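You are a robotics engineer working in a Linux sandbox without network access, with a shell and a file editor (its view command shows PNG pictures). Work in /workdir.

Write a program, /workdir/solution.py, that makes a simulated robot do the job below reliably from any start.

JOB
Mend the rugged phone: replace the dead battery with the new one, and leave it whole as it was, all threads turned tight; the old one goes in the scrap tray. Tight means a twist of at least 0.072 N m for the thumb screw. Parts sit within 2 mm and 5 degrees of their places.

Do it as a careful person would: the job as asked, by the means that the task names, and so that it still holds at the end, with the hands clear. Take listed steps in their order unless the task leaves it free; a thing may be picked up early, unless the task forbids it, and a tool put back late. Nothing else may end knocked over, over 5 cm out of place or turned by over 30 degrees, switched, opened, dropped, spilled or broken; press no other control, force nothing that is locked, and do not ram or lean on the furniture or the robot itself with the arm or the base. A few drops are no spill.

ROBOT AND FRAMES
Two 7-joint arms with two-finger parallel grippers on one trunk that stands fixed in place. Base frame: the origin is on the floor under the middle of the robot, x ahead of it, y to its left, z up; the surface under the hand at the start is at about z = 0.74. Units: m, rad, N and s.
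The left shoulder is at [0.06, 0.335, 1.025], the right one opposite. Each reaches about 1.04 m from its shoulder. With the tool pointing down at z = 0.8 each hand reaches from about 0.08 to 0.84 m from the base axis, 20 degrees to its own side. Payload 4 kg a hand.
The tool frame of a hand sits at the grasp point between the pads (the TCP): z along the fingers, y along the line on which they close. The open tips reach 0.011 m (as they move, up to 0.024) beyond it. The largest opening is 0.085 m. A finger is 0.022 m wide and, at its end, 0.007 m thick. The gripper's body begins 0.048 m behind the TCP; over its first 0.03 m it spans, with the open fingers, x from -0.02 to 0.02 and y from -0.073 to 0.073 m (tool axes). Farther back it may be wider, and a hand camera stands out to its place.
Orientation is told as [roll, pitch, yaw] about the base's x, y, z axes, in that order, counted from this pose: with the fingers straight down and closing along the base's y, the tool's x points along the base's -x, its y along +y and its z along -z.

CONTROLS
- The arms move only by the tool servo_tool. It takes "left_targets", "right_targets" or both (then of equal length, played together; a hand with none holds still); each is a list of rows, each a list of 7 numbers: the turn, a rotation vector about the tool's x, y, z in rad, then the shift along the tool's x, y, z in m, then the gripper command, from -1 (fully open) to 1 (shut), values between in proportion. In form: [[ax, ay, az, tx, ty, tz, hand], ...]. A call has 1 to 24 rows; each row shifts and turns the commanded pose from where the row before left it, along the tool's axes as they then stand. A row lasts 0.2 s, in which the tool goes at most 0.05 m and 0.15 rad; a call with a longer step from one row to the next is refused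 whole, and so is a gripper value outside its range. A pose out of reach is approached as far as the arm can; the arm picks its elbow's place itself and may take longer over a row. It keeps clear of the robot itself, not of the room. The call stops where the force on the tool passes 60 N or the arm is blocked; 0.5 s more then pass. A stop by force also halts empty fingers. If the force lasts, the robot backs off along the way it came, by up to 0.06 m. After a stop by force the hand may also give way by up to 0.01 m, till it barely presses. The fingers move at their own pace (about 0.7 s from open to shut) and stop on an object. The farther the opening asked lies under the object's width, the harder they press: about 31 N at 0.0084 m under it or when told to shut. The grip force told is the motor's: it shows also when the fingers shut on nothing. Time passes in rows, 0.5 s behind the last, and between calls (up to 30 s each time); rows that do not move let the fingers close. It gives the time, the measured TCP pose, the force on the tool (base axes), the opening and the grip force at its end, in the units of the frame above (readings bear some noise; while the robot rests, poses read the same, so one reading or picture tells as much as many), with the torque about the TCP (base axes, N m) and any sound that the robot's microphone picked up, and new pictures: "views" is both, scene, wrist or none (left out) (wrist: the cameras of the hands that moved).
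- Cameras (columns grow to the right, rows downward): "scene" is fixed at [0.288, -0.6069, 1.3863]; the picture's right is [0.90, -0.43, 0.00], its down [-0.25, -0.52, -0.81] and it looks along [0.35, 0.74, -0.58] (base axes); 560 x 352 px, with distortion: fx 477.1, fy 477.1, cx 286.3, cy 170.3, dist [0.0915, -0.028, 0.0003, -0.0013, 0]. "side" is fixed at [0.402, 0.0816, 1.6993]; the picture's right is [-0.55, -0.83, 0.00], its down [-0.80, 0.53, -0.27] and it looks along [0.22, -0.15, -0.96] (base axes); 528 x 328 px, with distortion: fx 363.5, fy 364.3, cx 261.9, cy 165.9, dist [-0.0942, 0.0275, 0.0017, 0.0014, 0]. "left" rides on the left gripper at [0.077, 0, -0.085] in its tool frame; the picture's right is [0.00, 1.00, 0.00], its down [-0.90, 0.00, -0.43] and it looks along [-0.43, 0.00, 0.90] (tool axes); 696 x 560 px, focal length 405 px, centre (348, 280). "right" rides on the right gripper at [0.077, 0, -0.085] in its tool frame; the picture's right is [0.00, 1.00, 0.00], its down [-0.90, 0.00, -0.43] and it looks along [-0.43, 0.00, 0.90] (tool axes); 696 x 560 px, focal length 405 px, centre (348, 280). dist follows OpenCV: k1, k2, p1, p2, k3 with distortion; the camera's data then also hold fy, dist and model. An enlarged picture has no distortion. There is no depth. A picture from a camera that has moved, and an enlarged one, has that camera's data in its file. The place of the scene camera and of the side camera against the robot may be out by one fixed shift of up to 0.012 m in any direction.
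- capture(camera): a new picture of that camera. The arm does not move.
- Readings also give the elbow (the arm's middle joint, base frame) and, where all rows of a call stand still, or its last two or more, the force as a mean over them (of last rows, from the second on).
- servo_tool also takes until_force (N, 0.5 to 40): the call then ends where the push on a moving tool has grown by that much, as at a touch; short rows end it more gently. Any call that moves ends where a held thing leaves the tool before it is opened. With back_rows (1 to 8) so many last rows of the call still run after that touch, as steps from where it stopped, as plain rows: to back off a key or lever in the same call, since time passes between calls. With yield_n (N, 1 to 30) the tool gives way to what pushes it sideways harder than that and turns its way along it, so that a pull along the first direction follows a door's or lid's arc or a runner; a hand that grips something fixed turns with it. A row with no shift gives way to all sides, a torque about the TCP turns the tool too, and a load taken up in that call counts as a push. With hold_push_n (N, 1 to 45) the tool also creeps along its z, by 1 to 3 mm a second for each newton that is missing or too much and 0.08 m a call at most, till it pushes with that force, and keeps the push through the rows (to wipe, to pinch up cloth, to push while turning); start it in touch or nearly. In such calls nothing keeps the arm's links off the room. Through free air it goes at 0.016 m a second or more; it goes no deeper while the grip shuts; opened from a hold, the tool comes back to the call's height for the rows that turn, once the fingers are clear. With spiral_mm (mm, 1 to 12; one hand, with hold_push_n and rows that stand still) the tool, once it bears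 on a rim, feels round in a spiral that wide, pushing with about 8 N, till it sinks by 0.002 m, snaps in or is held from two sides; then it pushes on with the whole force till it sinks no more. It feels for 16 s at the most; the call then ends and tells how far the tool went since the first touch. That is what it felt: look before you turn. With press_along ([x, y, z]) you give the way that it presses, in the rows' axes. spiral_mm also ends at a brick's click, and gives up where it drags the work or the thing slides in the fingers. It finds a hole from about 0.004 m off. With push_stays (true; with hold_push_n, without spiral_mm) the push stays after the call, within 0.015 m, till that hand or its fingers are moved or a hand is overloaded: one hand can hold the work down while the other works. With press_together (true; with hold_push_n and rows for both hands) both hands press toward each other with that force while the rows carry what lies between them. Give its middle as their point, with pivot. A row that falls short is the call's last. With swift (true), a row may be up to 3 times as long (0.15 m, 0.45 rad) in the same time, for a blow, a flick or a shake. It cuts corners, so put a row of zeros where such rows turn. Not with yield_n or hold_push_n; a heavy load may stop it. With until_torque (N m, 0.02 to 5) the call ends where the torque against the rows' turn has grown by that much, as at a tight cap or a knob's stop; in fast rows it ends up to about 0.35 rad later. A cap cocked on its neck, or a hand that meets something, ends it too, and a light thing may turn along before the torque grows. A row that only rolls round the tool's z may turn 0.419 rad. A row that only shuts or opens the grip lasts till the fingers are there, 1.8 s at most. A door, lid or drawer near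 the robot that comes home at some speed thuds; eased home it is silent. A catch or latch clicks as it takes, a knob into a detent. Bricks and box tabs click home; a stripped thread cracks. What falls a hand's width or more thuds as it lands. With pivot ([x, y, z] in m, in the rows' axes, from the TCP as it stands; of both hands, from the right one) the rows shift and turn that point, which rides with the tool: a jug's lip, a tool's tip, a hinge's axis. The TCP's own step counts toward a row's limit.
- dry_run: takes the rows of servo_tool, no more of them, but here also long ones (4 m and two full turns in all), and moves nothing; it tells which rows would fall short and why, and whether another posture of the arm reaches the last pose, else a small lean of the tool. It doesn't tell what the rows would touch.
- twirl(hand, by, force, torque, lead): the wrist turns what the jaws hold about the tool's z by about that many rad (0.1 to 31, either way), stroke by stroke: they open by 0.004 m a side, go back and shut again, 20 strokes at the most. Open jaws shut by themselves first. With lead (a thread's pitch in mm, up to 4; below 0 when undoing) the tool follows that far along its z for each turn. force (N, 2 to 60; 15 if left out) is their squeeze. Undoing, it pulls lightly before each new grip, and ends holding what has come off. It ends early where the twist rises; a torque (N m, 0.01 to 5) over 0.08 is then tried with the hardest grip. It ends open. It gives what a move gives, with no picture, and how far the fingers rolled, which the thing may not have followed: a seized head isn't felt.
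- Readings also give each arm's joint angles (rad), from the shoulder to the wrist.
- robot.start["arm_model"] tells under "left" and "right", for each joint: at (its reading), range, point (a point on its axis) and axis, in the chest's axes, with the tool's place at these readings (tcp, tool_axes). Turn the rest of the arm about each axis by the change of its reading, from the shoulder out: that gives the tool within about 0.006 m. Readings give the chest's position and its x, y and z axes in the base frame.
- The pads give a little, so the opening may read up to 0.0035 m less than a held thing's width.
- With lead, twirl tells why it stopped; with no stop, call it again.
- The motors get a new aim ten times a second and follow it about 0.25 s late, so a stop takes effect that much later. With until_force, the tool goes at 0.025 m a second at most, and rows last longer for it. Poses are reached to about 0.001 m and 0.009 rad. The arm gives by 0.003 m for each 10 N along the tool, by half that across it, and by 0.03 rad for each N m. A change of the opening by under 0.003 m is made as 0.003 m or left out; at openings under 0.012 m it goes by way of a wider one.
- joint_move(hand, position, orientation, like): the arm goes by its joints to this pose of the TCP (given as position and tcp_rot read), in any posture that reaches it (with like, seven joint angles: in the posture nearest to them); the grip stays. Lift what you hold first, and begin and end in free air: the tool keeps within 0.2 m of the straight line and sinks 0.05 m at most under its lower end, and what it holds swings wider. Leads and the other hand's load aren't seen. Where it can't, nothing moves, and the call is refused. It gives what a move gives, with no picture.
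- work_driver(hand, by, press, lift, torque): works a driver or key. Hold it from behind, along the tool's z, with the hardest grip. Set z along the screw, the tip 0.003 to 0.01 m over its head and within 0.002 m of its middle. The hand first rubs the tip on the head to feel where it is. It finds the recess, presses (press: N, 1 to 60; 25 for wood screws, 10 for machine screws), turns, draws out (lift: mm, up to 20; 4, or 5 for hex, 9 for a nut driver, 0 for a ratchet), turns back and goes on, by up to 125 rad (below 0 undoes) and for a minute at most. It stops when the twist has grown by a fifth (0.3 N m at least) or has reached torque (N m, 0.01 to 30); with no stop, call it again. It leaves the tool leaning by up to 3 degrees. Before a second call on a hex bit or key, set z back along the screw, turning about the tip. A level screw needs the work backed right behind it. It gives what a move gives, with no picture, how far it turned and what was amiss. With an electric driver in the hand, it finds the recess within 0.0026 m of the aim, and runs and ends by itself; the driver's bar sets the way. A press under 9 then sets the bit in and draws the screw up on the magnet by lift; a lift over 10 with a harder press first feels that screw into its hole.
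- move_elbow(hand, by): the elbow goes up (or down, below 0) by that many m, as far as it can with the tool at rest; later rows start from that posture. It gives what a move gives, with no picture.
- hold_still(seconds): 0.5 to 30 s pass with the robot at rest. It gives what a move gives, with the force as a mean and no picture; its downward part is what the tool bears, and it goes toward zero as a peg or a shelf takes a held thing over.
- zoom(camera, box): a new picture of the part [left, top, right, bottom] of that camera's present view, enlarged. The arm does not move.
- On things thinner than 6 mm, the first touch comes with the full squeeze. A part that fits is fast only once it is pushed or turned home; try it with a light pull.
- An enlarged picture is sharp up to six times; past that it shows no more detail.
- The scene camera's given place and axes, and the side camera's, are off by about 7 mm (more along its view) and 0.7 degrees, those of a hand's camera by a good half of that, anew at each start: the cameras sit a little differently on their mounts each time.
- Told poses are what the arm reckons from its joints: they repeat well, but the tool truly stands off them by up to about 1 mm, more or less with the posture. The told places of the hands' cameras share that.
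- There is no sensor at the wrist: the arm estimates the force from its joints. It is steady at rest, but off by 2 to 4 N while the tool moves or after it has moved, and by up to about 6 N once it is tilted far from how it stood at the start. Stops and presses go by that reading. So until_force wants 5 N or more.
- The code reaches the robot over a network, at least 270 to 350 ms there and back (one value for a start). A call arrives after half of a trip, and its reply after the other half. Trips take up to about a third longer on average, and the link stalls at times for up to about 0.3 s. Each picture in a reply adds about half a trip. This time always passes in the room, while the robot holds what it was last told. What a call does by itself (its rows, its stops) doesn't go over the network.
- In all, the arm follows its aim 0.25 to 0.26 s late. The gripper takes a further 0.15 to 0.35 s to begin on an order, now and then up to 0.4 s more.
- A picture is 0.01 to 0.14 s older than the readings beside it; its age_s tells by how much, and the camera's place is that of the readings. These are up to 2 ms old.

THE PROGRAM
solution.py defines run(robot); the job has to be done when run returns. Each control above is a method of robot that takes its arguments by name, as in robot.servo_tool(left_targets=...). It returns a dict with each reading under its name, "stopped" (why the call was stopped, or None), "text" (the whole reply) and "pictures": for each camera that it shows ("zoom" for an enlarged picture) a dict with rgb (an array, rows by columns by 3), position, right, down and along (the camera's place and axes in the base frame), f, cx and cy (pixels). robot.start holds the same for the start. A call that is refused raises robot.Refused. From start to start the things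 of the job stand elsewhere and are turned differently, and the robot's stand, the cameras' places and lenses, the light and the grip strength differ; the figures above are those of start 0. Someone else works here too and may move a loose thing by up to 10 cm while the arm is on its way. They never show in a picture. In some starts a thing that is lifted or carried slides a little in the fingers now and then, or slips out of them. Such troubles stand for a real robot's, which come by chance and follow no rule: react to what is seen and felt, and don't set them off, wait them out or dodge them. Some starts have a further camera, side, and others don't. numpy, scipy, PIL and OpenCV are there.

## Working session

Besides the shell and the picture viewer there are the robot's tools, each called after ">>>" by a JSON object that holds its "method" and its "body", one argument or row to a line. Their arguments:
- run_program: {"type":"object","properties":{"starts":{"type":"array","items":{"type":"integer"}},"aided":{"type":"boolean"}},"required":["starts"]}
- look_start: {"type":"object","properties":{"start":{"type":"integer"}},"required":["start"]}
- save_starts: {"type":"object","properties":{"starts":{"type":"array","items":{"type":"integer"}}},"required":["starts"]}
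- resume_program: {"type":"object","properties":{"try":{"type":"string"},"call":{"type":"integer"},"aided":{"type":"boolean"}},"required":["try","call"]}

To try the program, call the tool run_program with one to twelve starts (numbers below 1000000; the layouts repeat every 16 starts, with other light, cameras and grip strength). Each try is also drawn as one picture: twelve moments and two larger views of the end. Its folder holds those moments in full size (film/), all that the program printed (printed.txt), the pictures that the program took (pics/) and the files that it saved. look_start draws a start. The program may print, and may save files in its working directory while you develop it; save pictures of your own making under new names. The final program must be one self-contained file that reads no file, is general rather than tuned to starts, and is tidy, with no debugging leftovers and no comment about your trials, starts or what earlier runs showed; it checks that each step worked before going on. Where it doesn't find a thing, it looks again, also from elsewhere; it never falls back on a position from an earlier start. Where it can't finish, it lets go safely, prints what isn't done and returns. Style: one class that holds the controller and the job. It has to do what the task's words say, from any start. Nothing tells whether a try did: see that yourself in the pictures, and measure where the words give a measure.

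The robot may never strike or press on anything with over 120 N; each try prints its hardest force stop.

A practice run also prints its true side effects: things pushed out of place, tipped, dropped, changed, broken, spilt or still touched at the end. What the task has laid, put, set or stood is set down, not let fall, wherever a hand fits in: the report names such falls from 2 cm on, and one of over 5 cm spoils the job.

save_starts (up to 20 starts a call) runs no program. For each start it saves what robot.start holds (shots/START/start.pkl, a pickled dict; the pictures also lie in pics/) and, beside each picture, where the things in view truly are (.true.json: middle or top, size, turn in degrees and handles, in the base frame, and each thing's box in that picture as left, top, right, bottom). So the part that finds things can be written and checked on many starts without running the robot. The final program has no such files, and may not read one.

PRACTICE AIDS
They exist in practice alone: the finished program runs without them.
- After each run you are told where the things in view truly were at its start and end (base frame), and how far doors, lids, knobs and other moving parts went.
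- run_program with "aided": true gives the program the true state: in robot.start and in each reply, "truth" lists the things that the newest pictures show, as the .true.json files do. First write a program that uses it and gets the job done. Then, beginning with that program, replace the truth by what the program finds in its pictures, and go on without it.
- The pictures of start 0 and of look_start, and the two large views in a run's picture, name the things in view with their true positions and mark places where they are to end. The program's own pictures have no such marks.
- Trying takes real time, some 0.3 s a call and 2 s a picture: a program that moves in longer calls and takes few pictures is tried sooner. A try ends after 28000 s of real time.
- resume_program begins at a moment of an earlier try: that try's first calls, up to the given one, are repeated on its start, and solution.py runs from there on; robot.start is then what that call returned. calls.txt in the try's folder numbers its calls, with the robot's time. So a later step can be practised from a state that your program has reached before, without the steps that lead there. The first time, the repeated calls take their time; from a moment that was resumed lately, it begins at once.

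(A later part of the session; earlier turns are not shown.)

```bash
cd /workdir && sed -n 710,948p job.py
```

```text
        """Lowers the held part into its seat, and tries round about it where it meets an edge."""
        self.carry_over(self.stance_for(self.seat_of(part)))
        for number, offset in enumerate(SEARCH):
            stance = self.stance_for(self.seat_of(part) @ frame(*offset))
            self.move(stance + up(part.entry + 0.002), step=0.004)
            self.trim(0.6)
            if number % 3 == 0:
                slid = self.load_offset()
                if slid is None or abs(slid) > 0.0005:
                    raise Trouble(f'the {part.name} has slid in the fingers')
            if self.touch(stance[:3]) < 0.0022:
                if part.name in CLIPS:
                    self.push()
                if part.name not in CLIPS or self.snapped or self.hand_pose()[2, 3] < stance[2] + 0.0007:
                    return
            self.trim(0.3)
        raise Trouble(f'the {part.name} did not go into its place')

    def stand_aside(self):
        if self.on_phone(self.hand_pose()):
            self.travel(stance_at(self.phone[:3, 3] + [-0.02, -0.17, 0.05], self.stance['right'][3]))

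    def hold_phone(self):
        """The left hand holds the phone down in its jig, leaning out of the right hand's way."""
        if self.holding_phone:
            return
        self.stand_aside()
        self.holding_phone = True
        yaw, lean = heading(self.phone) + 2.25, PI / 3
        on_rim = stance_at(placed(self.phone, [-0.047, 0.031, 0]) - 0.011 * frame(yaw=yaw, pitch=lean)[:3, 0], yaw, lean)
        self.swing_left(on_rim + up(0.08), HOLDING)
        if not self.move(on_rim + up(0.008), hand='left') or abs(self.touch(on_rim[:3], hand='left')) > 0.003:
            raise Trouble('the left hand did not find the rim of the phone')
        down = -self.aim['left'][2, :3]
        self.play([(self.stance['left'], 0.0)] * 5, 'left', hold_push_n=30, press_along=down.tolist(), push_stays=True)

    def free_phone(self):
        if self.holding_phone:
            self.stand_aside()
            self.rise(0.1, 0.02, 'left')
            self.swing_left(LEFT_REST, RESTING)
            self.holding_phone = False

    # ------------------------------------------------------------------------ the screws

    def screw_point(self, side, height):
        """A point on a screw's axis, at a height above the underside of its head."""
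        return placed(self.seat_of(COVER), [side * SCREW_X, 0, height + np.clip(self.undone[side] * PITCH, 0, THREAD)])

    def screw_stroke(self, side):
        return stroke_on(self.screw_point(side, 0.0012))

    def reach_screw(self, side):
        stances = self.screw_stroke(side)
        middle = stances[len(stances) // 2]
        self.travel(middle + up(0.014), 0.028)
        if not self.move(middle, step=0.004, until_force=8) and self.stance['right'][2] > middle[2] + 0.002:
            raise Trouble('the fingers met something beside a screw')

    def turn_screw(self, side, goal, squeeze=0.010, **options):
        """One stroke toward a count of turns undone; tells whether the hand got through it."""
        angle = 2 * PI * (goal - self.undone[side])
        stances = self.screw_stroke(side)[::1 if angle > 0 else -1]
        while len(stances) > 2 and abs(stances[-1][3] - stances[1][3]) > abs(angle):
            stances.pop(0)
        start, here = stances[0][3], self.stance['right'][3]
        back = sorted((stance for stance in self.screw_stroke(side) if min(here, start) < stance[3] < max(here, start)),
                      key=lambda stance: abs(stance[3] - here))
        back = back[::2 if stances[0][4] else 1] + [stances[0]] * 2
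        self.play([(stance, 0.028) for stance in back] + [(stances[0], squeeze)], swift=True)
        if abs(self.reply['right_width'] - HEAD) > 0.003:
            raise Trouble('the fingers missed a screw')
        press = 0.001 if angle < 0 and self.undone[side] > 3.5 else 0.0
        steps = [(stance + up(PITCH * (stance[3] - start) / (2 * PI) - press), squeeze) for stance in stances[1:]]
        through = self.play(steps + [(steps[-1][0], 0.028)], **options)
        self.undone[side] += (self.stance['right'][3] - start) / (2 * PI)
        if not through:
            self.grip(0.028)
        return through

    def run_screw(self, side, goal):
        way = np.sign(goal - self.undone[side])
        self.reach_screw(side)
        while way * (goal - self.undone[side]) > 0:
            if not self.turn_screw(side, goal):
                raise Trouble('a screw could not be turned')

    def count_turns(self, side):
        """Feels by how many turns a screw stands out."""
        top = self.feel(self.screw_point(side, HEAD_HEIGHT))
        self.undone[side] = (top - self.head_top.setdefault(side, top)) / PITCH
        return self.undone[side]

    def undo_screw(self, side):
        """Undoes a screw until it stands loose in the cover."""
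        self.count_turns(side)
        self.run_screw(side, TURNS)
        if self.count_turns(side) < THREAD / PITCH - 1:
            raise Trouble('a screw has not come free')

    def tighten_screw(self, side):
        """Runs a screw down, turns on until the pads slip on its head, and feels for the twist."""
        if not -2 < self.count_turns(side) < 8:
            raise Trouble('a screw does not stand in the cover')
        if self.undone[side] > 0.7:
            self.run_screw(side, -0.2)
            if self.count_turns(side) > 0.7:
                raise Trouble('a screw has not gone down')
        self.run_screw(side, -0.8)
        if all(self.turn_screw(side, self.undone[side] - 0.15, squeeze, until_torque=TIGHT)
               for squeeze in (0.009, 0.008, 0.008, 0.007)):
            raise Trouble('a screw does not get tight')

    # ------------------------------------------------------------------------ the steps

    def survey(self):
        """Finds the phone, calibrates the hand's camera on the cover, and feels the cover's height."""
        self.move(LEFT_REST, hand='left', opening=0.0, step=0.05, turn=0.3, swift=True)
        for view, point in self.sweep(self.phone[:3, 3], NOMINAL_RIM):
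            cover = recognise(view, COVER, frame(*point + [0, 0, COVER.seat[1]]), 0.2)
            if cover is not None:
                break
        else:
            raise Trouble('the phone was not found')
        mat = spot(view, MAT, cover[:3, 3], 0.3, NOMINAL_RIM + MAT_Z)[0][1]
        views, poses = [], []
        for offset, yaw, height in ((-0.05, 0, 0.22), (0, 0, 0.15), (0, -0.5 * PI, 0.15), (0, -1.5 * PI, 0.15),
                                    (-0.03, -PI, 0.19), (0, -PI, 0.15)):
            views.append(self.look(cover[:3, 3] + [offset, offset, 0], yaw, height))
            seen = recognise(views[-1], COVER, cover, 0.02)
            if seen is None:
                raise Trouble('the cover was not seen clearly')
            poses.append(fit(views[-1], STRIPES, seen, FREE)[0])
        top = self.feel(np.mean(poses, 0)[:3, 3])
        fix, cover, error = calibrate(views, poses, top)
        if error > 1:
            raise Trouble('the views of the cover do not agree')
        self.camera_fix = self.camera_fix + fix
        self.phone = cover @ frame(z=-COVER.seat[1])
        mat[2, 3] = self.phone[2, 3] + MAT_Z
        self.places = {part.name: self.seat_of(part) for part in (COVER, BRACKET, CONNECTOR, DEAD_BATTERY)}
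        self.places[MAT.name], self.places[NEW_BATTERY.name] = mat, frame(*mat[:2, 3], np.nan)

    def remove(self, part):
        """Takes a part off the phone and lays it aside."""
        if self.on_phone(self.place_of(part)):
            self.choose_spots(part)
            if part.name in CLIPS and self.in_seat(part, self.places[part.name]):
                self.hold_phone()
            self.shift(part)
            if self.on_phone(self.find(part)):
                raise Trouble(f'the {part.name} still lies on the phone')

    def scrap_battery(self):
        """Sets the dead battery down in the scrap tray."""
        part, floor = DEAD_BATTERY, self.phone[2, 3] + MAT_Z
        self.free_phone()
        tray = self.find_area(TRAY, floor + TRAY.size[2] / 2)
        point = [*tray[:2, 3], self.phone[2, 3] + CARRY + 0.01]
        if not inside(self.place_of(part)[:3, 3], tray, *TRAY.size[:2]):
            self.fetch(part)
            square = within_reach(point, nearest_angle(heading(tray), self.stance['right'][3], PI / 2))
            stance = square if abs(square[4]) < 0.1 else within_reach(point, bearing(point) - PI)
            self.rise(point[2] - self.stance['right'][2], 0.02)
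            self.travel(stance)
            stance[2] = floor + part.size[2] - self.held[2, 3] + part.size[1] / 2 * abs(np.sin(stance[4]))
            self.move(stance + up(0.02))
            if self.touch(stance[:3]) > 0.012:
                raise Trouble('the dead battery met something above the floor of the tray')
            self.release()
        view = self.look(tray[:3, 3], bearing(point) - 0.4, 0.2)
        pose = recognise(view, part, frame(*point[:2], floor + part.size[2], heading(self.places[part.name])), 0.06)
        if not inside((self.find(part) if pose is None else pose)[:3, 3], tray, *TRAY.size[:2]):
            raise Trouble('the dead battery is not in the tray')

    def install(self, part):
        """Puts a part in its place in the phone, and presses a clip till it snaps."""
        if not self.on_phone(self.place_of(part)):
            self.measure_phone(part.turn)
        elif part.name in CLIPS and self.in_seat(part, self.places[part.name]):
            self.hold_phone()
        self.fetch(part)
        self.snapped = False
        self.insert(part)
        self.release()
        self.free_phone()
        top = self.seat_of(part)[:3, 3]
        if part.name in CLIPS and not self.snapped:
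            if self.feel(top, part.turn, push=True) > top[2] + 0.0007 and not self.snapped:
                raise Trouble(f'the {part.name} has not snapped home')
        pose = self.find(part)
        if not self.in_seat(part, pose, 0.002):
            raise Trouble(f'the {part.name} does not sit in its place')
        if part is COVER:
            self.phone = frame(*pose[:2, 3], self.phone[2, 3], heading(pose))

    def clear_hands(self):
        self.free_phone()
        self.travel(stance_at(self.phone[:3, 3] + [-0.25, -0.05, 0.25], -0.5 * PI), WIDE, exact=False)

    def attempt(self, step, *arguments):
        """Does a step; after trouble it lets go safely and tries again. Tells whether it is done."""
        for _ in range(5):
            try:
                step(*arguments)
                return True
            except (Trouble, self.robot.Refused) as trouble:
                print(f'Trouble: {trouble}.')
                self.let_go()
        return False

    def let_go(self):
        """Frees the right hand: what it holds is set down first."""
        for action in (self.put_down, self.release) if self.load else (self.release,):
            try:
                self.follow('right')
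                return action()
            except (Trouble, self.robot.Refused) as trouble:
                print(f'Trouble: {trouble}.')

    def steps(self):
        screws = {'far': 1, 'near': -1}
        return [('find the phone', self.survey),
                *[(f'undo the {name} screw', self.undo_screw, side) for name, side in screws.items()],
                *[(f'take off the {part.name}', self.remove, part) for part in (COVER, BRACKET, CONNECTOR)],
                ('scrap the dead battery', self.scrap_battery),
                *[(f'put in the {part.name}', self.install, part) for part in (NEW_BATTERY, CONNECTOR, BRACKET, COVER)],
                *[(f'tighten the {name} screw', self.tighten_screw, side) for name, side in screws.items()]]

    def work(self):
        steps = self.steps()
        while steps and self.attempt(*steps[0][1:]):
            steps.pop(0)
        self.attempt(self.clear_hands)
        print('Not done: ' + ', '.join(step[0] for step in steps) + '.' if steps else 'The phone is mended.')


def run(robot):
    Mender(robot).work()
```

```bash
cd /workdir && cat harness.py && awk '/checkpoint 3/,0' runs/035_start2/log.txt | cut -c1-260 | head -110
```

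```text
import numpy as np, pickle, json, functools, time, traceback, sys
import job
from job import *
np.set_printoptions(precision=4,suppress=True,linewidth=200)
LOG=[]
def log(*a):
    with open('log.txt','a') as f: f.write(' '.join(str(x) for x in a)+'\n')
def sp(T): return None if T is None else f'({T[0,3]:.4f},{T[1,3]:.4f},{T[2,3]:.4f})y{np.degrees(heading(T)):.1f}t{np.degrees(tilt(T)):.1f}'
def show(x):
    if isinstance(x,Part): return x.name
    if isinstance(x,View): return 'view'
    if isinstance(x,np.ndarray) and x.shape==(4,4): return sp(x)
    if isinstance(x,np.ndarray) and x.ndim>1: return f'arr{x.shape}'
    if isinstance(x,(float,np.floating)): return f'{x:.4f}'
    if isinstance(x,(list,tuple)): return '['+', '.join(show(i) for i in x[:4])+(' ..%d'%len(x) if len(x)>4 else '')+']'
    return str(x)
class Wrap:
    def __init__(s,robot,n=0): s.r=robot; s.start=robot.start; s.Refused=robot.Refused; s.n=n; s.m=None; s.tr=None
    def __getattr__(s,name):
        def f(**k):
            r=getattr(s.r,name)(**k); s.n+=1
            if r.get('truth'): s.tr=r['truth']
            if name in('capture','zoom'): log(f'      [{s.n}] {name}'); return r
            h='left' if 'left_targets' in k or k.get('hand')=='left' else 'right'
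            extra=[l[:130] for l in r['text'].split('\n') if not l.startswith(('left_','right_','chest','clock','stopped','right joints','left joints','stops so far'))]
            rows=k.get(h+'_targets',[]); o={a:b for a,b in k.items() if 'targets' not in a and a not in('swift','press_along')}
            e=(np.array(r[h+'_position'])-s.m.aim[h][:3,3])*1e3
            log(f"      [{s.n}] {h[0]}{len(rows)} {o or ''} t={r['clock']} p={r[h+'_position']} e={e.round(1)} r={r[h+'_tcp_rot']} F={r[h+'_wrist_force']} Tz={r[h+'_ft_torque'][2]} w={r[h+'_width']} g={r[h+'_gripper_force']}",('elb=%s j7=%s'%(r['left_elbow'],r['left_joint angles'][6]) if h=='left' else ''),(r['stopped'] or '').replace('the force on the tool changed by as much as was asked','FORCE').replace('stopped in ','').replace('; the commanded pose is now the measured pose','')[:160],extra or '')
            return r
        return f
def trace(obj,name,method=True):
    f=getattr(obj,name)
    @functools.wraps(f)
    def g(*a,**k):
        args=', '.join(show(x) for x in (a[1:] if method else a))[:70]
        if method and name not in('see_load','touch'): log(f'  >{name}({args})')
        t=time.process_time()
        r=f(*a,**k)
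        if r is not None or not method: log(f'    {name}({args}) = {show(r)}'+('' if method else f' cpu{time.process_time()-t:.1f}'))
        return r
    setattr(obj,name,g)
SKIP={'hand_pose','follow','play','move','travel','rise','grip','picture','look','sweep','grasp_yaw','seat_of','in_seat','on_phone','stance_for','carry_over','holding_path','screw_stroke','stand_aside','steps','work','trim','attempt','place_of','screw_point'}
def instrument():
    for n,f in list(vars(Mender).items()):
        if callable(f) and not n.startswith('_') and n not in SKIP: trace(Mender,n)
    for n in('match','recognise','calibrate','free_spots','spot'): trace(job,n,False)
def save(m,tag):
    d={k:v for k,v in m.__dict__.items() if k not in('robot','reply')}
    d['load']=d['load'] and d['load'].name
    pickle.dump((m.robot.n,d),open(f'ck_{tag}.pkl','wb')); log(f'=== checkpoint {tag} call {m.robot.n} t={m.reply["clock"]}')
def begin(robot,ck=None):
    instrument(); w=Wrap(robot)
    m=Mender(w); w.m=m
    if ck:
        w.n,d=pickle.load(open(ck,'rb')); m.__dict__.update(d)
        dev=np.linalg.norm(robot.start['right_position']-m.aim['right'][:3,3]); log('resume deviation',dev)
        if dev>0.003: print('DIVERGED',dev)
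        m.follow('right')
        m.load={p.name:p for p in(COVER,BRACKET,CONNECTOR,NEW_BATTERY,DEAD_BATTERY)}.get(d['load'])
    return m
def truth(m,*names):
    for t in m.robot.tr or []:
        if any(n in t['name'] for n in names): log('    TRUTH',*[v for k,v in t.items() if k not in('box','size')])

def full(robot,ck=None,first=0,last=99):
    m=begin(robot,ck)
    import builtins
    job.print=lambda *a:(builtins.print(m.reply['clock'],*a),log('!!!',*a))
    steps=m.steps()
    for i,st in enumerate(steps):
        if i<first or i>last: continue
        log('#### STEP',i,st[0],m.reply['clock'])
        if not m.attempt(*st[1:]): print('FAILED',st[0]); break
        save(m,str(i))
    else: print('ALL DONE')
    m.attempt(m.clear_hands)
    return m
=== checkpoint 3 call 104 t=370.6
#### STEP 4 take off the bracket 370.6
  >remove(bracket)
  >choose_spots(bracket)
      [105] r13  t=375.6 p=[0.6477, -0.1739, 0.9184] e=[ 0.2 -0.3 -0.3] r=[0.001, -0.002, -0.166] F=[-0.3, 0.3, 0.0] Tz=0.0 w=0.0848 g=0.1   
      [106] capture
    free_spots(view, [ 0.694  -0.1812  0.7438], 0.1700, 0.7438, [0.0700, 0.0700], blu) = [[ 0.662  -0.2012  0.7438], [ 0.674  -0.1292  0.7438], [ 0.722  -0.2512  0.7438]] cpu0.2
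  >hold_phone()
  >swing_left([0.6256 0.0567 0.8588 2.2492 1.0472 0.    ], [0.3500, 0.8500, 0, 2.100)
      [107] l0 {'hand': 'left', 'position': [0.6125356081090025, 0.0728534933508678, 0.8708097620244819], 'orientation': [0.0, 1.0471975511965976, 2.249163276951813], 'like': [0.35, 0.85, 0, 2.1, 0.6, -0.95, -0.1]} t=383.5 p=[0.6121, 0.0734, 0.8707] e=[ 232.1 
      [108] l3  t=384.9 p=[0.6124, 0.0722, 0.7987] e=[-0.2 -0.7 -0.1] r=[0.012, 1.046, 2.253] F=[1.9, -4.5, -0.7] Tz=0.39 w=0.0 g=28.1 elb=[0.404, 0.296, 1.265] j7=-0.124  
      [109] l10 {'until_force': 6} t=387.2 p=[0.6132, 0.072, 0.7919] e=[ 0.6 -0.9 10.1] r=[0.012, 1.046, 2.255] F=[0.3, -2.9, 2.0] Tz=0.37 w=0.0 g=27.1 elb=[0.4081, 0.2961, 1.259] j7=-0.113 row 8 (left hand): FORCE; the commanded pose now lies on the row's lin
      [110] l6 {'until_force': 6} t=388.9 p=[0.613, 0.0721, 0.7919] e=[ 0.5 -0.8 10.1] r=[0.011, 1.05, 2.251] F=[0.1, -3.2, 2.1] Tz=0.4 w=0.0 g=27.4 elb=[0.4089, 0.297, 1.258] j7=-0.106 row 4 (left hand): FORCE; the commanded pose now lies on the row's line, a
    touch([0.6256 0.0567 0.7788]) = 0.0011
      [111] l5 {'hold_push_n': 30, 'push_stays': True} t=390.7 p=[0.613, 0.0725, 0.7911] e=[ 0.5 -0.4 -0.8] r=[-0.005, 1.094, 2.232] F=[-5.9, 3.5, 24.3] Tz=0.06 w=0.0 g=23.7 elb=[0.4171, 0.3011, 1.246] j7=-0.063  
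  >shift(bracket)
  >find(bracket)
  >measure(bracket, (0.6571,0.0299,0.7688)y-0.0t0.0)
      [112] r14  t=396.4 p=[0.6578, 0.0355, 0.8345] e=[0.8 0.2 0.7] r=[-0.005, 0.0, 1.569] F=[-0.3, 0.6, 0.3] Tz=0.1 w=0.0848 g=0.0   
      [113] capture
    measure(bracket, (0.6571,0.0299,0.7688)y-0.0t0.0) = (0.6577,0.0304,0.7688)y0.2t0.0
    find(bracket) = (0.6577,0.0304,0.7688)y0.2t0.0
  >take(bracket, (0.6577,0.0304,0.7688)y0.2t0.0, -4.7124, 0)
      [114] r4  t=398.6 p=[0.6576, 0.0302, 0.7996] e=[-0.  -0.2  0.1] r=[0.0, -0.002, 1.569] F=[1.5, 1.1, 0.1] Tz=0.06 w=0.0209 g=0.0   
      [115] r12 {'until_force': 6} t=401.6 p=[0.6579, 0.0305, 0.7877] e=[0.3 0.1 9.2] r=[0.0, -0.004, 1.569] F=[-0.5, -0.3, 2.1] Tz=0.07 w=0.0209 g=0.1  row 11 (right hand): FORCE; the commanded pose now lies on the row's line, as far along as the tool got 
    touch([0.6577 0.0304 0.7635], [0. 0. 1.]) = 0.0002
      [116] r2  t=402.8 p=[0.6581, 0.0304, 0.788] e=[ 0.4 -0.  -0.7] r=[0.0, -0.004, 1.569] F=[-0.7, 0.5, 0.9] Tz=0.13 w=0.0209 g=0.2   
      [117] r1  t=404.4 p=[0.6575, 0.0299, 0.7891] e=[-0.2 -0.5  0.4] r=[0.002, -0.002, 1.569] F=[-2.4, 0.2, 0.6] Tz=0.11 w=0.012 g=30.4   
  >lift(bracket, (0.6577,0.0304,0.7688)y0.2t0.0, (0.0000,0.0000,0.0000)y90.0t0)
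  >load_offset()
      [118] capture
    load_offset() = 0.0002
      [119] r6  t=406.9 p=[0.658, 0.0302, 0.7966] e=[ 0.3 -0.2 -0.1] r=[0.0, -0.004, 1.569] F=[0.5, 0.8, -0.6] Tz=0.11 w=0.012 g=30.4   ['heard: pop']
    take(bracket, (0.6577,0.0304,0.7688)y0.2t0.0, -4.7124, 0) = True
  >put_down()
      [120] r11  t=410.0 p=[0.6608, -0.2021, 0.8114] e=[-1.2 -0.2 -0.9] r=[0.0, -0.004, 1.569] F=[0.3, -0.1, 1.5] Tz=0.0 w=0.012 g=30.0   
      [121] r2  t=411.4 p=[0.6615, -0.2021, 0.7828] e=[-0.5 -0.1 -0.3] r=[0.0, -0.004, 1.569] F=[1.5, 0.2, 1.2] Tz=-0.02 w=0.012 g=30.6   
      [122] r13 {'until_force': 6} t=414.6 p=[0.6617, -0.2019, 0.7688] e=[-0.3  0.1  8.7] r=[0.0, -0.004, 1.569] F=[1.1, -0.7, 1.5] Tz=0.21 w=0.012 g=29.9  row 12 (right hand): FORCE; the commanded pose now lies on the row's line, as far along as the tool got 
    touch([ 0.662  -0.202   0.7451]) = -0.0003
  >release()
      [123] r1  t=416.0 p=[0.6623, -0.2022, 0.7683] e=[ 0.3 -0.2 -0.5] r=[-0.001, -0.004, 1.569] F=[0.2, -0.3, 0.8] Tz=0.2 w=0.02 g=0.1   
      [124] r5  t=417.8 p=[0.6619, -0.2017, 0.7805] e=[-0.1  0.3 -0.3] r=[-0.002, -0.005, 1.569] F=[-0.4, 0.8, 0.6] Tz=0.14 w=0.02 g=0.1   
  >find(bracket)
  >measure(bracket, (0.6617,-0.2011,0.7485)y-0.1t0.2)
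      [125] r6  t=419.8 p=[0.6609, -0.1956, 0.813] e=[-0.8  0.1 -0.5] r=[-0.005, -0.007, 1.568] F=[-0.9, 0.1, 0.6] Tz=0.01 w=0.0853 g=0.2   
      [126] capture
    measure(bracket, (0.6617,-0.2011,0.7485)y-0.1t0.2) = (0.6613,-0.2016,0.7485)y-0.1t0.2
    find(bracket) = (0.6613,-0.2016,0.7485)y-0.1t0.2
=== checkpoint 4 call 126 t=419.8
#### STEP 5 take off the connector 419.8
  >remove(connector)
  >choose_spots(connector)
      [127] r16  t=426.1 p=[0.6473, -0.1741, 0.9187] e=[-0.2 -0.5 -0.1] r=[0.005, -0.005, -0.162] F=[-0.9, 1.1, 0.9] Tz=0.0 w=0.0853 g=0.0   
      [128] capture
    free_spots(view, [ 0.694  -0.1812  0.7438], 0.1700, 0.7438, [0.0700, 0.0700], blu) = [[ 0.678  -0.1272  0.7438], [ 0.618  -0.2012  0.7438], [ 0.708  -0.2512  0.7438]] cpu0.1
  >hold_phone()
  >shift(connector)
  >find(connector)
  >measure(connector, (0.6972,0.0299,0.7688)y-0.0t0.0)
      [129] r11  t=430.9 p=[0.6723, 0.0182, 0.8347] e=[0.8 0.  0.9] r=[-0.007, 0.002, 3.14] F=[-1.2, 0.6, 0.0] Tz=0.06 w=0.0853 g=0.1   
      [130] capture
    measure(connector, (0.6972,0.0299,0.7688)y-0.0t0.0) = (0.6971,0.0303,0.7688)y0.3t0.0
    find(connector) = (0.6971,0.0303,0.7688)y0.3t0.0
  >take(connector, (0.6971,0.0303,0.7688)y0.3t0.0, -3.1416, 0)
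      [131] r4  t=433.0 p=[0.6956, 0.0303, 0.8003] e=[ 0.9  0.  -0.1] r=[0.0, 0.103, -3.136] F=[-0.3, 0.7, 0.4] Tz=0.07 w=0.0237 g=0.1   
      [132] r14 {'until_force': 6} t=436.2 p=[0.6942, 0.0303, 0.7885] e=[-0.5  0.  12.1] r=[0.0, 0.103, -3.136] F=[-1.5, -1.1, 2.9] Tz=0.09 w=0.0237 g=0.1  row 12 (right hand): FORCE; the commanded pose now lies on the row's line, as far along as the tool got 
      [133] r7 {'until_force': 6} t=437.7 p=[0.695, 0.0303, 0.7885] e=[ 0.3  0.  12.1] r=[0.0, 0.103, -3.136] F=[-0.7, 0.1, 1.2] Tz=0.01 w=0.0237 g=0.0  row 4 (right hand): FORCE; the commanded pose now lies on the row's line, as far along as the tool got 
    touch([0.6971 0.0303 0.7615], [0. 0. 1.]) = 0.0031
      [134] r2  t=438.9 p=[0.6946, 0.03, 0.7887] e=[-0.1 -0.3 -0.9] r=[-0.002, 0.105, -3.136] F=[-0.4, -1.3, 0.5] Tz=0.04 w=0.0237 g=0.1   
      [135] r1  t=440.5 p=[0.6952, 0.0299, 0.7897] e=[ 0.5 -0.4  0.1] r=[-0.002, 0.105, -3.136] F=[0.1, 0.6, 1.8] Tz=0.2 w=0.0148 g=29.2   ['heard: pop']
  >lift(connector, (0.6971,0.0303,0.7688)y0.3t0.0, (0.0000,0.0000,0.0000)y-180)
  >load_offset()
      [136] capture
    load_offset() = -0.0001
      [137] r6  t=443.0 p=[0.695, 0.0296, 0.7897] e=[ 0.3 -0.7 -7.9] r=[0.0, 0.103, -3.142] F=[3.9, 2.1, -6.8] Tz=0.01 w=0.0148 g=29.3   ['heard: snap']
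    take(connector, (0.6971,0.0303,0.7688)y0.3t0.0, -3.1416, 0) = True
  >put_down()
      [138] r9  t=445.7 p=[0.6752, -0.1277, 0.8115] e=[-1.  -0.5 -0.6] r=[-0.003, 0.103, 3.136] F=[-0.2, 0.7, 0.7] Tz=0.05 w=0.0148 g=29.3   ['heard: pop']
      [139] r2  t=446.9 p=[0.6762, -0.1267, 0.7864] e=[-0.   0.5 -0.3] r=[-0.003, 0.103, 3.136] F=[0.6, 0.5, 0.8] Tz=0.16 w=0.0148 g=29.3   
      [140] r13 {'until_force': 6} t=449.9 p=[0.6764, -0.1275, 0.7731] e=[ 0.2 -0.3  9.4] r=[-0.003, 0.103, 3.136] F=[-0.2, -0.6, 3.5] Tz=0.14 w=0.0148 g=29.2  row 11 (right hand): FORCE; the commanded pose now lies on the row's line, as far along as the tool 
    touch([ 0.6786 -0.1272  0.7488]) = 0.0004
  >release()
      [141] r1  t=451.7 p=[0.676, -0.1272, 0.7733] e=[-0.2 -0.   0.2] r=[-0.003, 0.105, 3.136] F=[-0.3, -0.4, -0.1] Tz=0.06 w=0.0228 g=0.0   
      [142] r5  t=453.7 p=[0.6761, -0.127, 0.7852] e=[-0.1  0.2  0.1] r=[-0.003, 0.105, 3.136] F=[-0.1, -0.6, 0.0] Tz=0.13 w=0.0228 g=0.0   
  >find(connector)
  >measure(connector, (0.6783,-0.1274,0.7522)y-0.3t0.2)
      [143] r6  t=455.7 p=[0.6732, -0.1274, 0.8172] e=[ 0.3 -0.   0. ] r=[0.0, 0.001, 3.136] F=[-1.1, 0.9, 0.3] Tz=0.1 w=0.0848 g=0.1   
      [144] capture
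    measure(connector, (0.6783,-0.1274,0.7522)y-0.3t0.2) = (0.6790,-0.1268,0.7522)y-0.3t0.2
    find(connector) = (0.6790,-0.1268,0.7522)y-0.3t0.2
=== checkpoint 5 call 144 t=455.7
#### STEP 6 scrap the dead battery 455.7
  >scrap_battery()
  >free_phone()
      [145] l6  t=458.2 p=[0.6124, 0.0728, 0.868] e=[ -0.1  -0.1 -23.9] r=[0.011, 1.045, 2.255] F=[1.5, -3.1, 1.1] Tz=0.05 w=0.0 g=28.0 elb=[0.3562, 0.3112, 1.3228] j7=-0.258  
  >swing_left([0.38 0.28 1.03 2.1  0.   0.  ], [0.2000, 0.1000, 0, 1.8000 ..7])
      [146] l0 {'hand': 'left', 'position': [0.38, 0.28, 1.054], 'orientation': [0.0, 0.0, 2.1], 'like': [0.2, 0.1, 0, 1.8, 0, 1.3, 0.8]} t=465.4 p=[0.3798, 0.2805, 1.0544] e=[-232.7  207.6  162.5] r=[0.0, 0.002, 2.101] F=[0.0, -0.2, -0.4] Tz=0.12 w=0.0 g=27.0
  >find_area(scrap tray, 0.7568)
      [147] r13  t=470.0 p=[0.6042, 0.0205, 0.9717] e=[ 0.6 -0.2 -0.1] r=[0.005, -0.002, 0.136] F=[-0.2, 0.4, -0.7] Tz=0.08 w=0.0848 g=0.1   
      [148] capture
    spot(view, scrap tray, [0.6691 0.0299 0.7568], 0.2500, 0.7568) = [[0.6244, (0.6741,0.2329,0.7568)y0.0t0.0]] cpu1.2
      [149] r7  t=474.1 p=[0.5362, 0.1354, 0.9715] e=[ 0.7  0.4 -0.3] r=[0.0, -0.003, 0.344] F=[-1.2, 1.0, 0.3] Tz=0.12 w=0.0848 g=0.1   
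      [150] capture
    spot(view, scrap tray, [0.6741 0.2329 0.7568], 0.1000, 0.7568) = [[0.6591, (0.6771,0.2239,0.7568)y0.0t0.0]] cpu0.7
    find_area(scrap tray, 0.7568) = (0.6771,0.2239,0.7568)y0.0t0.0
  >fetch(dead battery)
  >find(dead battery)
  >measure(dead battery, (0.6611,0.0299,0.7637)y-0.0t0.0)
      [151] r8  t=478.1 p=[0.6613, 0.0246, 0.8278] e=[ 0.2  0.1 -0.8] r=[0.002, 0.0, -1.576] F=[-0.6, 0.1, 0.6] Tz=0.08 w=0.0848 g=0.0   
      [152] capture
```

```bash
cd /workdir && awk '/\[152\] capture/,0' runs/035_start2/log.txt | cut -c1-300 | head -70; cat runs/035_start2/printed.txt | head -30; sed -n 134,140p runs/035_start2/calls.txt | cut -c1-600
```

```text
      [152] capture
    measure(dead battery, (0.6611,0.0299,0.7637)y-0.0t0.0) = (0.6604,0.0290,0.7637)y-0.3t0.0
    find(dead battery) = (0.6604,0.0290,0.7637)y-0.3t0.0
  >take(dead battery, (0.6604,0.0290,0.7637)y-0.3t0.0, -1.5708)
      [153] r4  t=480.5 p=[0.6606, 0.0293, 0.7931] e=[ 0.2  0.3 -0. ] r=[0.002, 0.0, -1.574] F=[-0.2, 0.0, 0.6] Tz=0.17 w=0.0629 g=0.0   
      [154] r2 {'until_force': 8} t=481.7 p=[0.661, 0.0296, 0.789] e=[0.5 0.5 0.5] r=[0.003, 0.0, -1.574] F=[-0.2, 0.0, 0.8] Tz=0.15 w=0.0629 g=0.0   
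      [155] r13 {'until_force': 6} t=484.9 p=[0.6611, 0.0293, 0.7749] e=[0.6 0.3 9.4] r=[0.002, 0.0, -1.574] F=[-0.6, -0.3, 2.5] Tz=0.19 w=0.0629 g=0.1  row 11 (right hand): FORCE; the commanded pose now lies on the row's line, as far along as the tool got 
    touch([0.6604 0.029  0.7505], [ 0. -0.  1.]) = 0.0004
      [156] r4  t=486.5 p=[0.6611, 0.0291, 0.7792] e=[0.7 0.1 0.1] r=[0.003, 0.0, -1.574] F=[-2.4, -0.5, 0.4] Tz=0.12 w=0.0629 g=0.1   
      [157] r1  t=488.1 p=[0.661, 0.0291, 0.7791] e=[0.6 0.1 0. ] r=[0.002, 0.0, -1.583] F=[-2.4, -0.5, 0.5] Tz=0.11 w=0.054 g=28.7   
  >lift(dead battery, (0.6604,0.0290,0.7637)y-0.3t0.0, (0.0000,0.0000,0.0000)y)
  >load_offset()
      [158] capture
    load_offset() = 0.0005
      [159] r6  t=490.7 p=[0.6606, 0.0297, 0.786] e=[ 0.2  0.7 -1.1] r=[0.002, 0.004, -1.579] F=[-1.1, 2.8, -2.9] Tz=0.16 w=0.054 g=28.5   
    take(dead battery, (0.6604,0.0290,0.7637)y-0.3t0.0, -1.5708) = True
      [160] r3  t=492.1 p=[0.6604, 0.0287, 0.8216] e=[-0.  -0.3 -0.7] r=[0.0, 0.004, -1.583] F=[-1.2, 1.2, -2.4] Tz=0.05 w=0.054 g=28.9   
      [161] r10  t=494.9 p=[0.6713, 0.2185, 0.8217] e=[0.8 0.6 1.1] r=[0.0, 0.384, -2.409] F=[-0.4, 0.7, -0.4] Tz=0.1 w=0.054 g=28.7   
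      [162] r2  t=496.9 p=[0.6713, 0.2181, 0.7934] e=[0.7 0.2 0.5] r=[0.0, 0.382, -2.407] F=[-1.8, 1.3, 0.3] Tz=-0.09 w=0.054 g=28.3   
      [163] r17 {'until_force': 6} t=501.2 p=[0.6715, 0.2186, 0.7726] e=[0.9 0.7 8.8] r=[0.0, 0.382, -2.407] F=[-1.7, 0.7, 1.1] Tz=0.02 w=0.054 g=28.3  row 17 (right hand): FORCE; the commanded pose now lies on the row's line, as far along as the tool got 
    touch([0.6771 0.2239 0.7505]) = -0.0002
  >release()
      [164] r1  t=503.1 p=[0.6715, 0.2176, 0.7729] e=[ 1.  -0.3  0.3] r=[0.0, 0.382, -2.407] F=[-0.8, 0.8, 0.2] Tz=-0.05 w=0.0624 g=0.1   
      [165] r5  t=505.7 p=[0.6712, 0.2178, 0.7833] e=[ 0.7 -0.2 -1.3] r=[0.0, 0.382, -2.407] F=[-0.4, 0.6, 0.5] Tz=0.04 w=0.0624 g=0.1   
      [166] r12  t=510.0 p=[0.5736, 0.1383, 0.8701] e=[-0.1 -0.3 -1.7] r=[0.001, 0.002, 0.333] F=[-1.2, 1.0, 1.1] Tz=0.1 w=0.0853 g=0.1   
      [167] capture
    match(view, dead battery, (0.6771,0.2239,0.7508)y-47.9t0.0) = [(0.6791,0.2235,0.7482)y-48.6t0.0, 0.6919] cpu0.4
    spot(view, dead battery, [0.6771 0.2239 0.7508], 0.0600, 0.7508) = [[0.1827, (0.6401,0.2869,0.7508)y72.0t0.0], [0.1270, (0.6761,0.2209,0.7508)y-48.0t0.0], [0.0911, (0.6541,0.3109,0.7508)y72.0t0.0]] cpu0.3
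    recognise(view, dead battery, (0.6771,0.2239,0.7508)y-47.9t0.0, 0.0600) = (0.6791,0.2235,0.7482)y-48.6t0.0 cpu0.7
=== checkpoint 6 call 167 t=510.0
#### STEP 7 put in the new battery 510.0
  >install(new battery)
  >find(new battery)
  >seek(new battery, [ 0.694  -0.1812     nan])
  >free_phone()
      [168] r10  t=514.1 p=[0.627, -0.1717, 0.9569] e=[-1.7 -1.2 -1.9] r=[0.004, -0.005, -0.164] F=[-0.7, 0.4, 0.7] Tz=0.12 w=0.0853 g=0.1   
      [169] capture
    match(view, new battery, (0.6940,-0.1812,0.7508)y-0.0t0.0) = [(0.6960,-0.1868,0.7492)y-0.2t0.0, 0.0467] cpu0.2
    spot(view, new battery, [ 0.694  -0.1812  0.7508], 0.2000, 0.7508) = [[0.5839, (0.7330,-0.1802,0.7508)y30.0t0.0], [0.0536, (0.7230,0.0178,0.7508)y0.0t0.0], [0.0000, (0.4930,0.0278,0.7508)y24.0t0.0]] cpu1.7
    match(view, new battery, (0.7330,-0.1802,0.7508)y30.0t0.0) = [(0.7343,-0.1807,0.7510)y32.2t0.0, 1.0000] cpu0.1
    match(view, new battery, (0.7330,-0.1802,0.7508)y120.0t0.0) = [(0.7368,-0.1841,0.7417)y128.4t17.7, 0.6933] cpu0.3
    match(view, new battery, (0.7330,-0.1802,0.7508)y-150.0t0.0) = [(0.7340,-0.1807,0.7511)y-148.0t0.0, 0.7267] cpu0.3
    match(view, new battery, (0.7330,-0.1802,0.7508)y-60.0t0.0) = [(0.7370,-0.1843,0.7414)y-51.5t17.7, 0.6533] cpu0.3
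    recognise(view, new battery, (0.6940,-0.1812,0.7508)y-0.0t0.0, 0.2000) = (0.7343,-0.1807,0.7510)y32.2t0.0 cpu2.9
  >measure(new battery, (0.7343,-0.1807,0.7510)y32.2t0.0)
      [170] r7  t=519.6 p=[0.7367, -0.1856, 0.8154] e=[-0.5 -0.4 -0.5] r=[0.0, 0.0, -1.012] F=[0.7, 1.1, 0.0] Tz=0.24 w=0.0853 g=0.1   
      [171] capture
    measure(new battery, (0.7343,-0.1807,0.7510)y32.2t0.0) = (0.7348,-0.1814,0.7510)y32.2t0.0
    seek(new battery, [ 0.694  -0.1812     nan]) = (0.7348,-0.1814,0.7510)y32.2t0.0
    find(new battery) = (0.7348,-0.1814,0.7510)y32.2t0.0
  >measure_phone(-1.5708)
      [172] r10  t=523.0 p=[0.6684, 0.0241, 0.834] e=[ 0.3  0.2 -0.2] r=[-0.002, 0.004, -1.574] F=[-0.5, 1.4, 0.9] Tz=0.16 w=0.0853 g=0.0   
      [173] capture
      [174] r4  t=525.4 p=[0.6687, 0.0237, 0.8342] e=[ 0.3  0.4 -0. ] r=[0.005, 0.0, -1.176] F=[0.6, 1.2, 0.6] Tz=0.11 w=0.0853 g=0.1   
      [175] capture
      [176] r5  t=528.0 p=[0.6673, 0.0255, 0.8344] e=[0.3 0.5 0.2] r=[0.0, 0.002, -1.974] F=[-0.8, 1.3, 1.4] Tz=0.18 w=0.0853 g=0.1   
      [177] capture
!!! Trouble: the open phone was not seen in its jig.
  >let_go()
  >release()
      [178] r1  t=529.6 p=[0.6673, 0.0254, 0.8344] e=[ 0.  -0.1  0. ] r=[0.002, 0.002, -1.974] F=[-0.8, 1.3, 1.5] Tz=0.18 w=0.0853 g=0.0   
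      [179] r5  t=531.4 p=[0.6661, 0.0243, 0.8461] e=[ 0.4 -0.3 -0.3] r=[0.002, 0.002, -1.974] F=[-1.3, -0.1, -0.5] Tz=0.06 w=0.0853 g=0.0   
  >install(new battery)
  >measure_phone(-1.5708)
      [180] r4  t=533.2 p=[0.6686, 0.0229, 0.8341] e=[ 0.6 -1.  -0.2] r=[0.002, 0.002, -1.569] F=[0.1, 0.5, 0.3] Tz=0.24 w=0.0853 g=0.1   
      [181] capture
      [182] r4  t=535.5 p=[0.6686, 0.0229, 0.8336] e=[ 0.1 -0.4 -0.6] r=[0.004, 0.002, -1.175] F=[-0.5, 0.4, 1.1] Tz=0.0 w=0.0853 g=0.1   
      [183] capture
      [184] r5  t=538.2 p=[0.6668, 0.025, 0.8343] e=[-0.2  0.   0. ] r=[0.0, 0.004, -1.972] F=[0.1, 0.8, 0.4] Tz=0.07 w=0.0853 g=0.1   
      [185] capture
528.0 Trouble: the open phone was not seen in its jig.
538.2 Trouble: the open phone was not seen in its jig.
548.6 Trouble: the open phone was not seen in its jig.
558.7 Trouble: the open phone was not seen in its jig.
568.9 Trouble: the open phone was not seen in its jig.
FAILED put in the new battery
134 438.9 s servo_tool
135 440.5 s servo_tool
136 440.8 s capture
137 443.0 s servo_tool
138 445.7 s servo_tool
139 446.9 s servo_tool
140 449.9 s servo_tool
```

View /workdir/runs/035_start2/film.png

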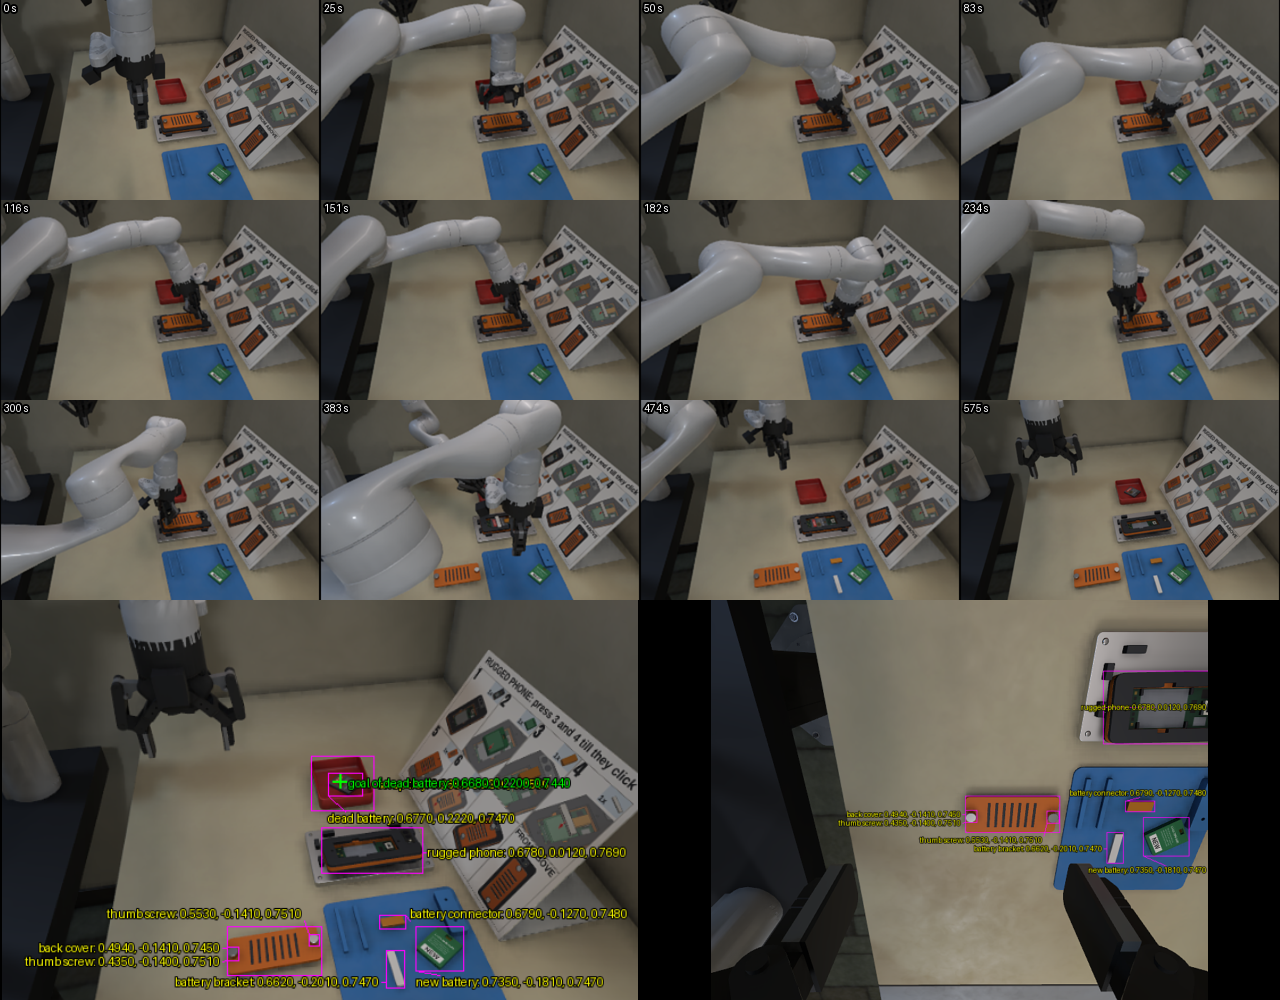

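```bash
cd /workdir && ls runs/035_start2/pics | sed -n 1,200p | tr '\n' ' ' | cut -c1-1500; cat mont.py
```

```text
000_left.json 000_left.png 000_right.json 000_right.png 000_scene.json 000_scene.png 000_side.json 000_side.png 003_right.json 003_right.png 007_right.json 007_right.png 009_right.json 009_right.png 012_right.json 012_right.png 015_right.json 015_right.png 017_right.json 017_right.png 020_right.json 020_right.png 121_right.json 121_right.png 123_right.json 123_right.png 129_right.json 129_right.png 138_right.json 138_right.png 140_right.json 140_right.png 148_right.json 148_right.png 154_right.json 154_right.png 162_right.json 162_right.png 165_right.json 165_right.png 167_right.json 167_right.png 173_right.json 173_right.png 182_right.json 182_right.png 186_right.json 186_right.png 189_right.json 189_right.png 191_right.json 191_right.png 197_right.json 197_right.png 207_right.json 207_right.png 209_right.json 209_right.png 211_right.json 211_right.png 213_right.json 213_right.png 215_right.json 215_right.png 218_right.json 218_right.png 222_right.json 222_right.png 224_right.json 224_right.png 226_right.json 226_right.png 230_right.json 230_right.png 232_right.json 232_right.png 234_right.json 234_right.png 238_right.json 238_right.png 241_right.json 241_right.png 243_right.json 243_right.png 247_right.json 247_right.png 249_right.json 249_right.png 251_right.json 251_right.png 
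import cv2,numpy as np,sys
fs=sys.argv[1:]
a=[cv2.imread(f) for f in fs]
a=[x[::-1,::-1] if x.shape[0]==560 else cv2.copyMakeBorder(x,0,560-x.shape[0],0,696-x.shape[1],0) for x in a]
if len(a)>1 and len(a)%2: a.append(a[0]*0)
cv2.imwrite('/workdir/v.png',a[0] if len(a)==1 else np.vstack([np.hstack(a[i:i+2]) for i in range(0,len(a),2)]))
```

```bash
cd /workdir/runs/035_start2/pics && python ../../../mont.py 191_right.png 197_right.png 213_right.png 165_right.png
```

```text
(no output)
```

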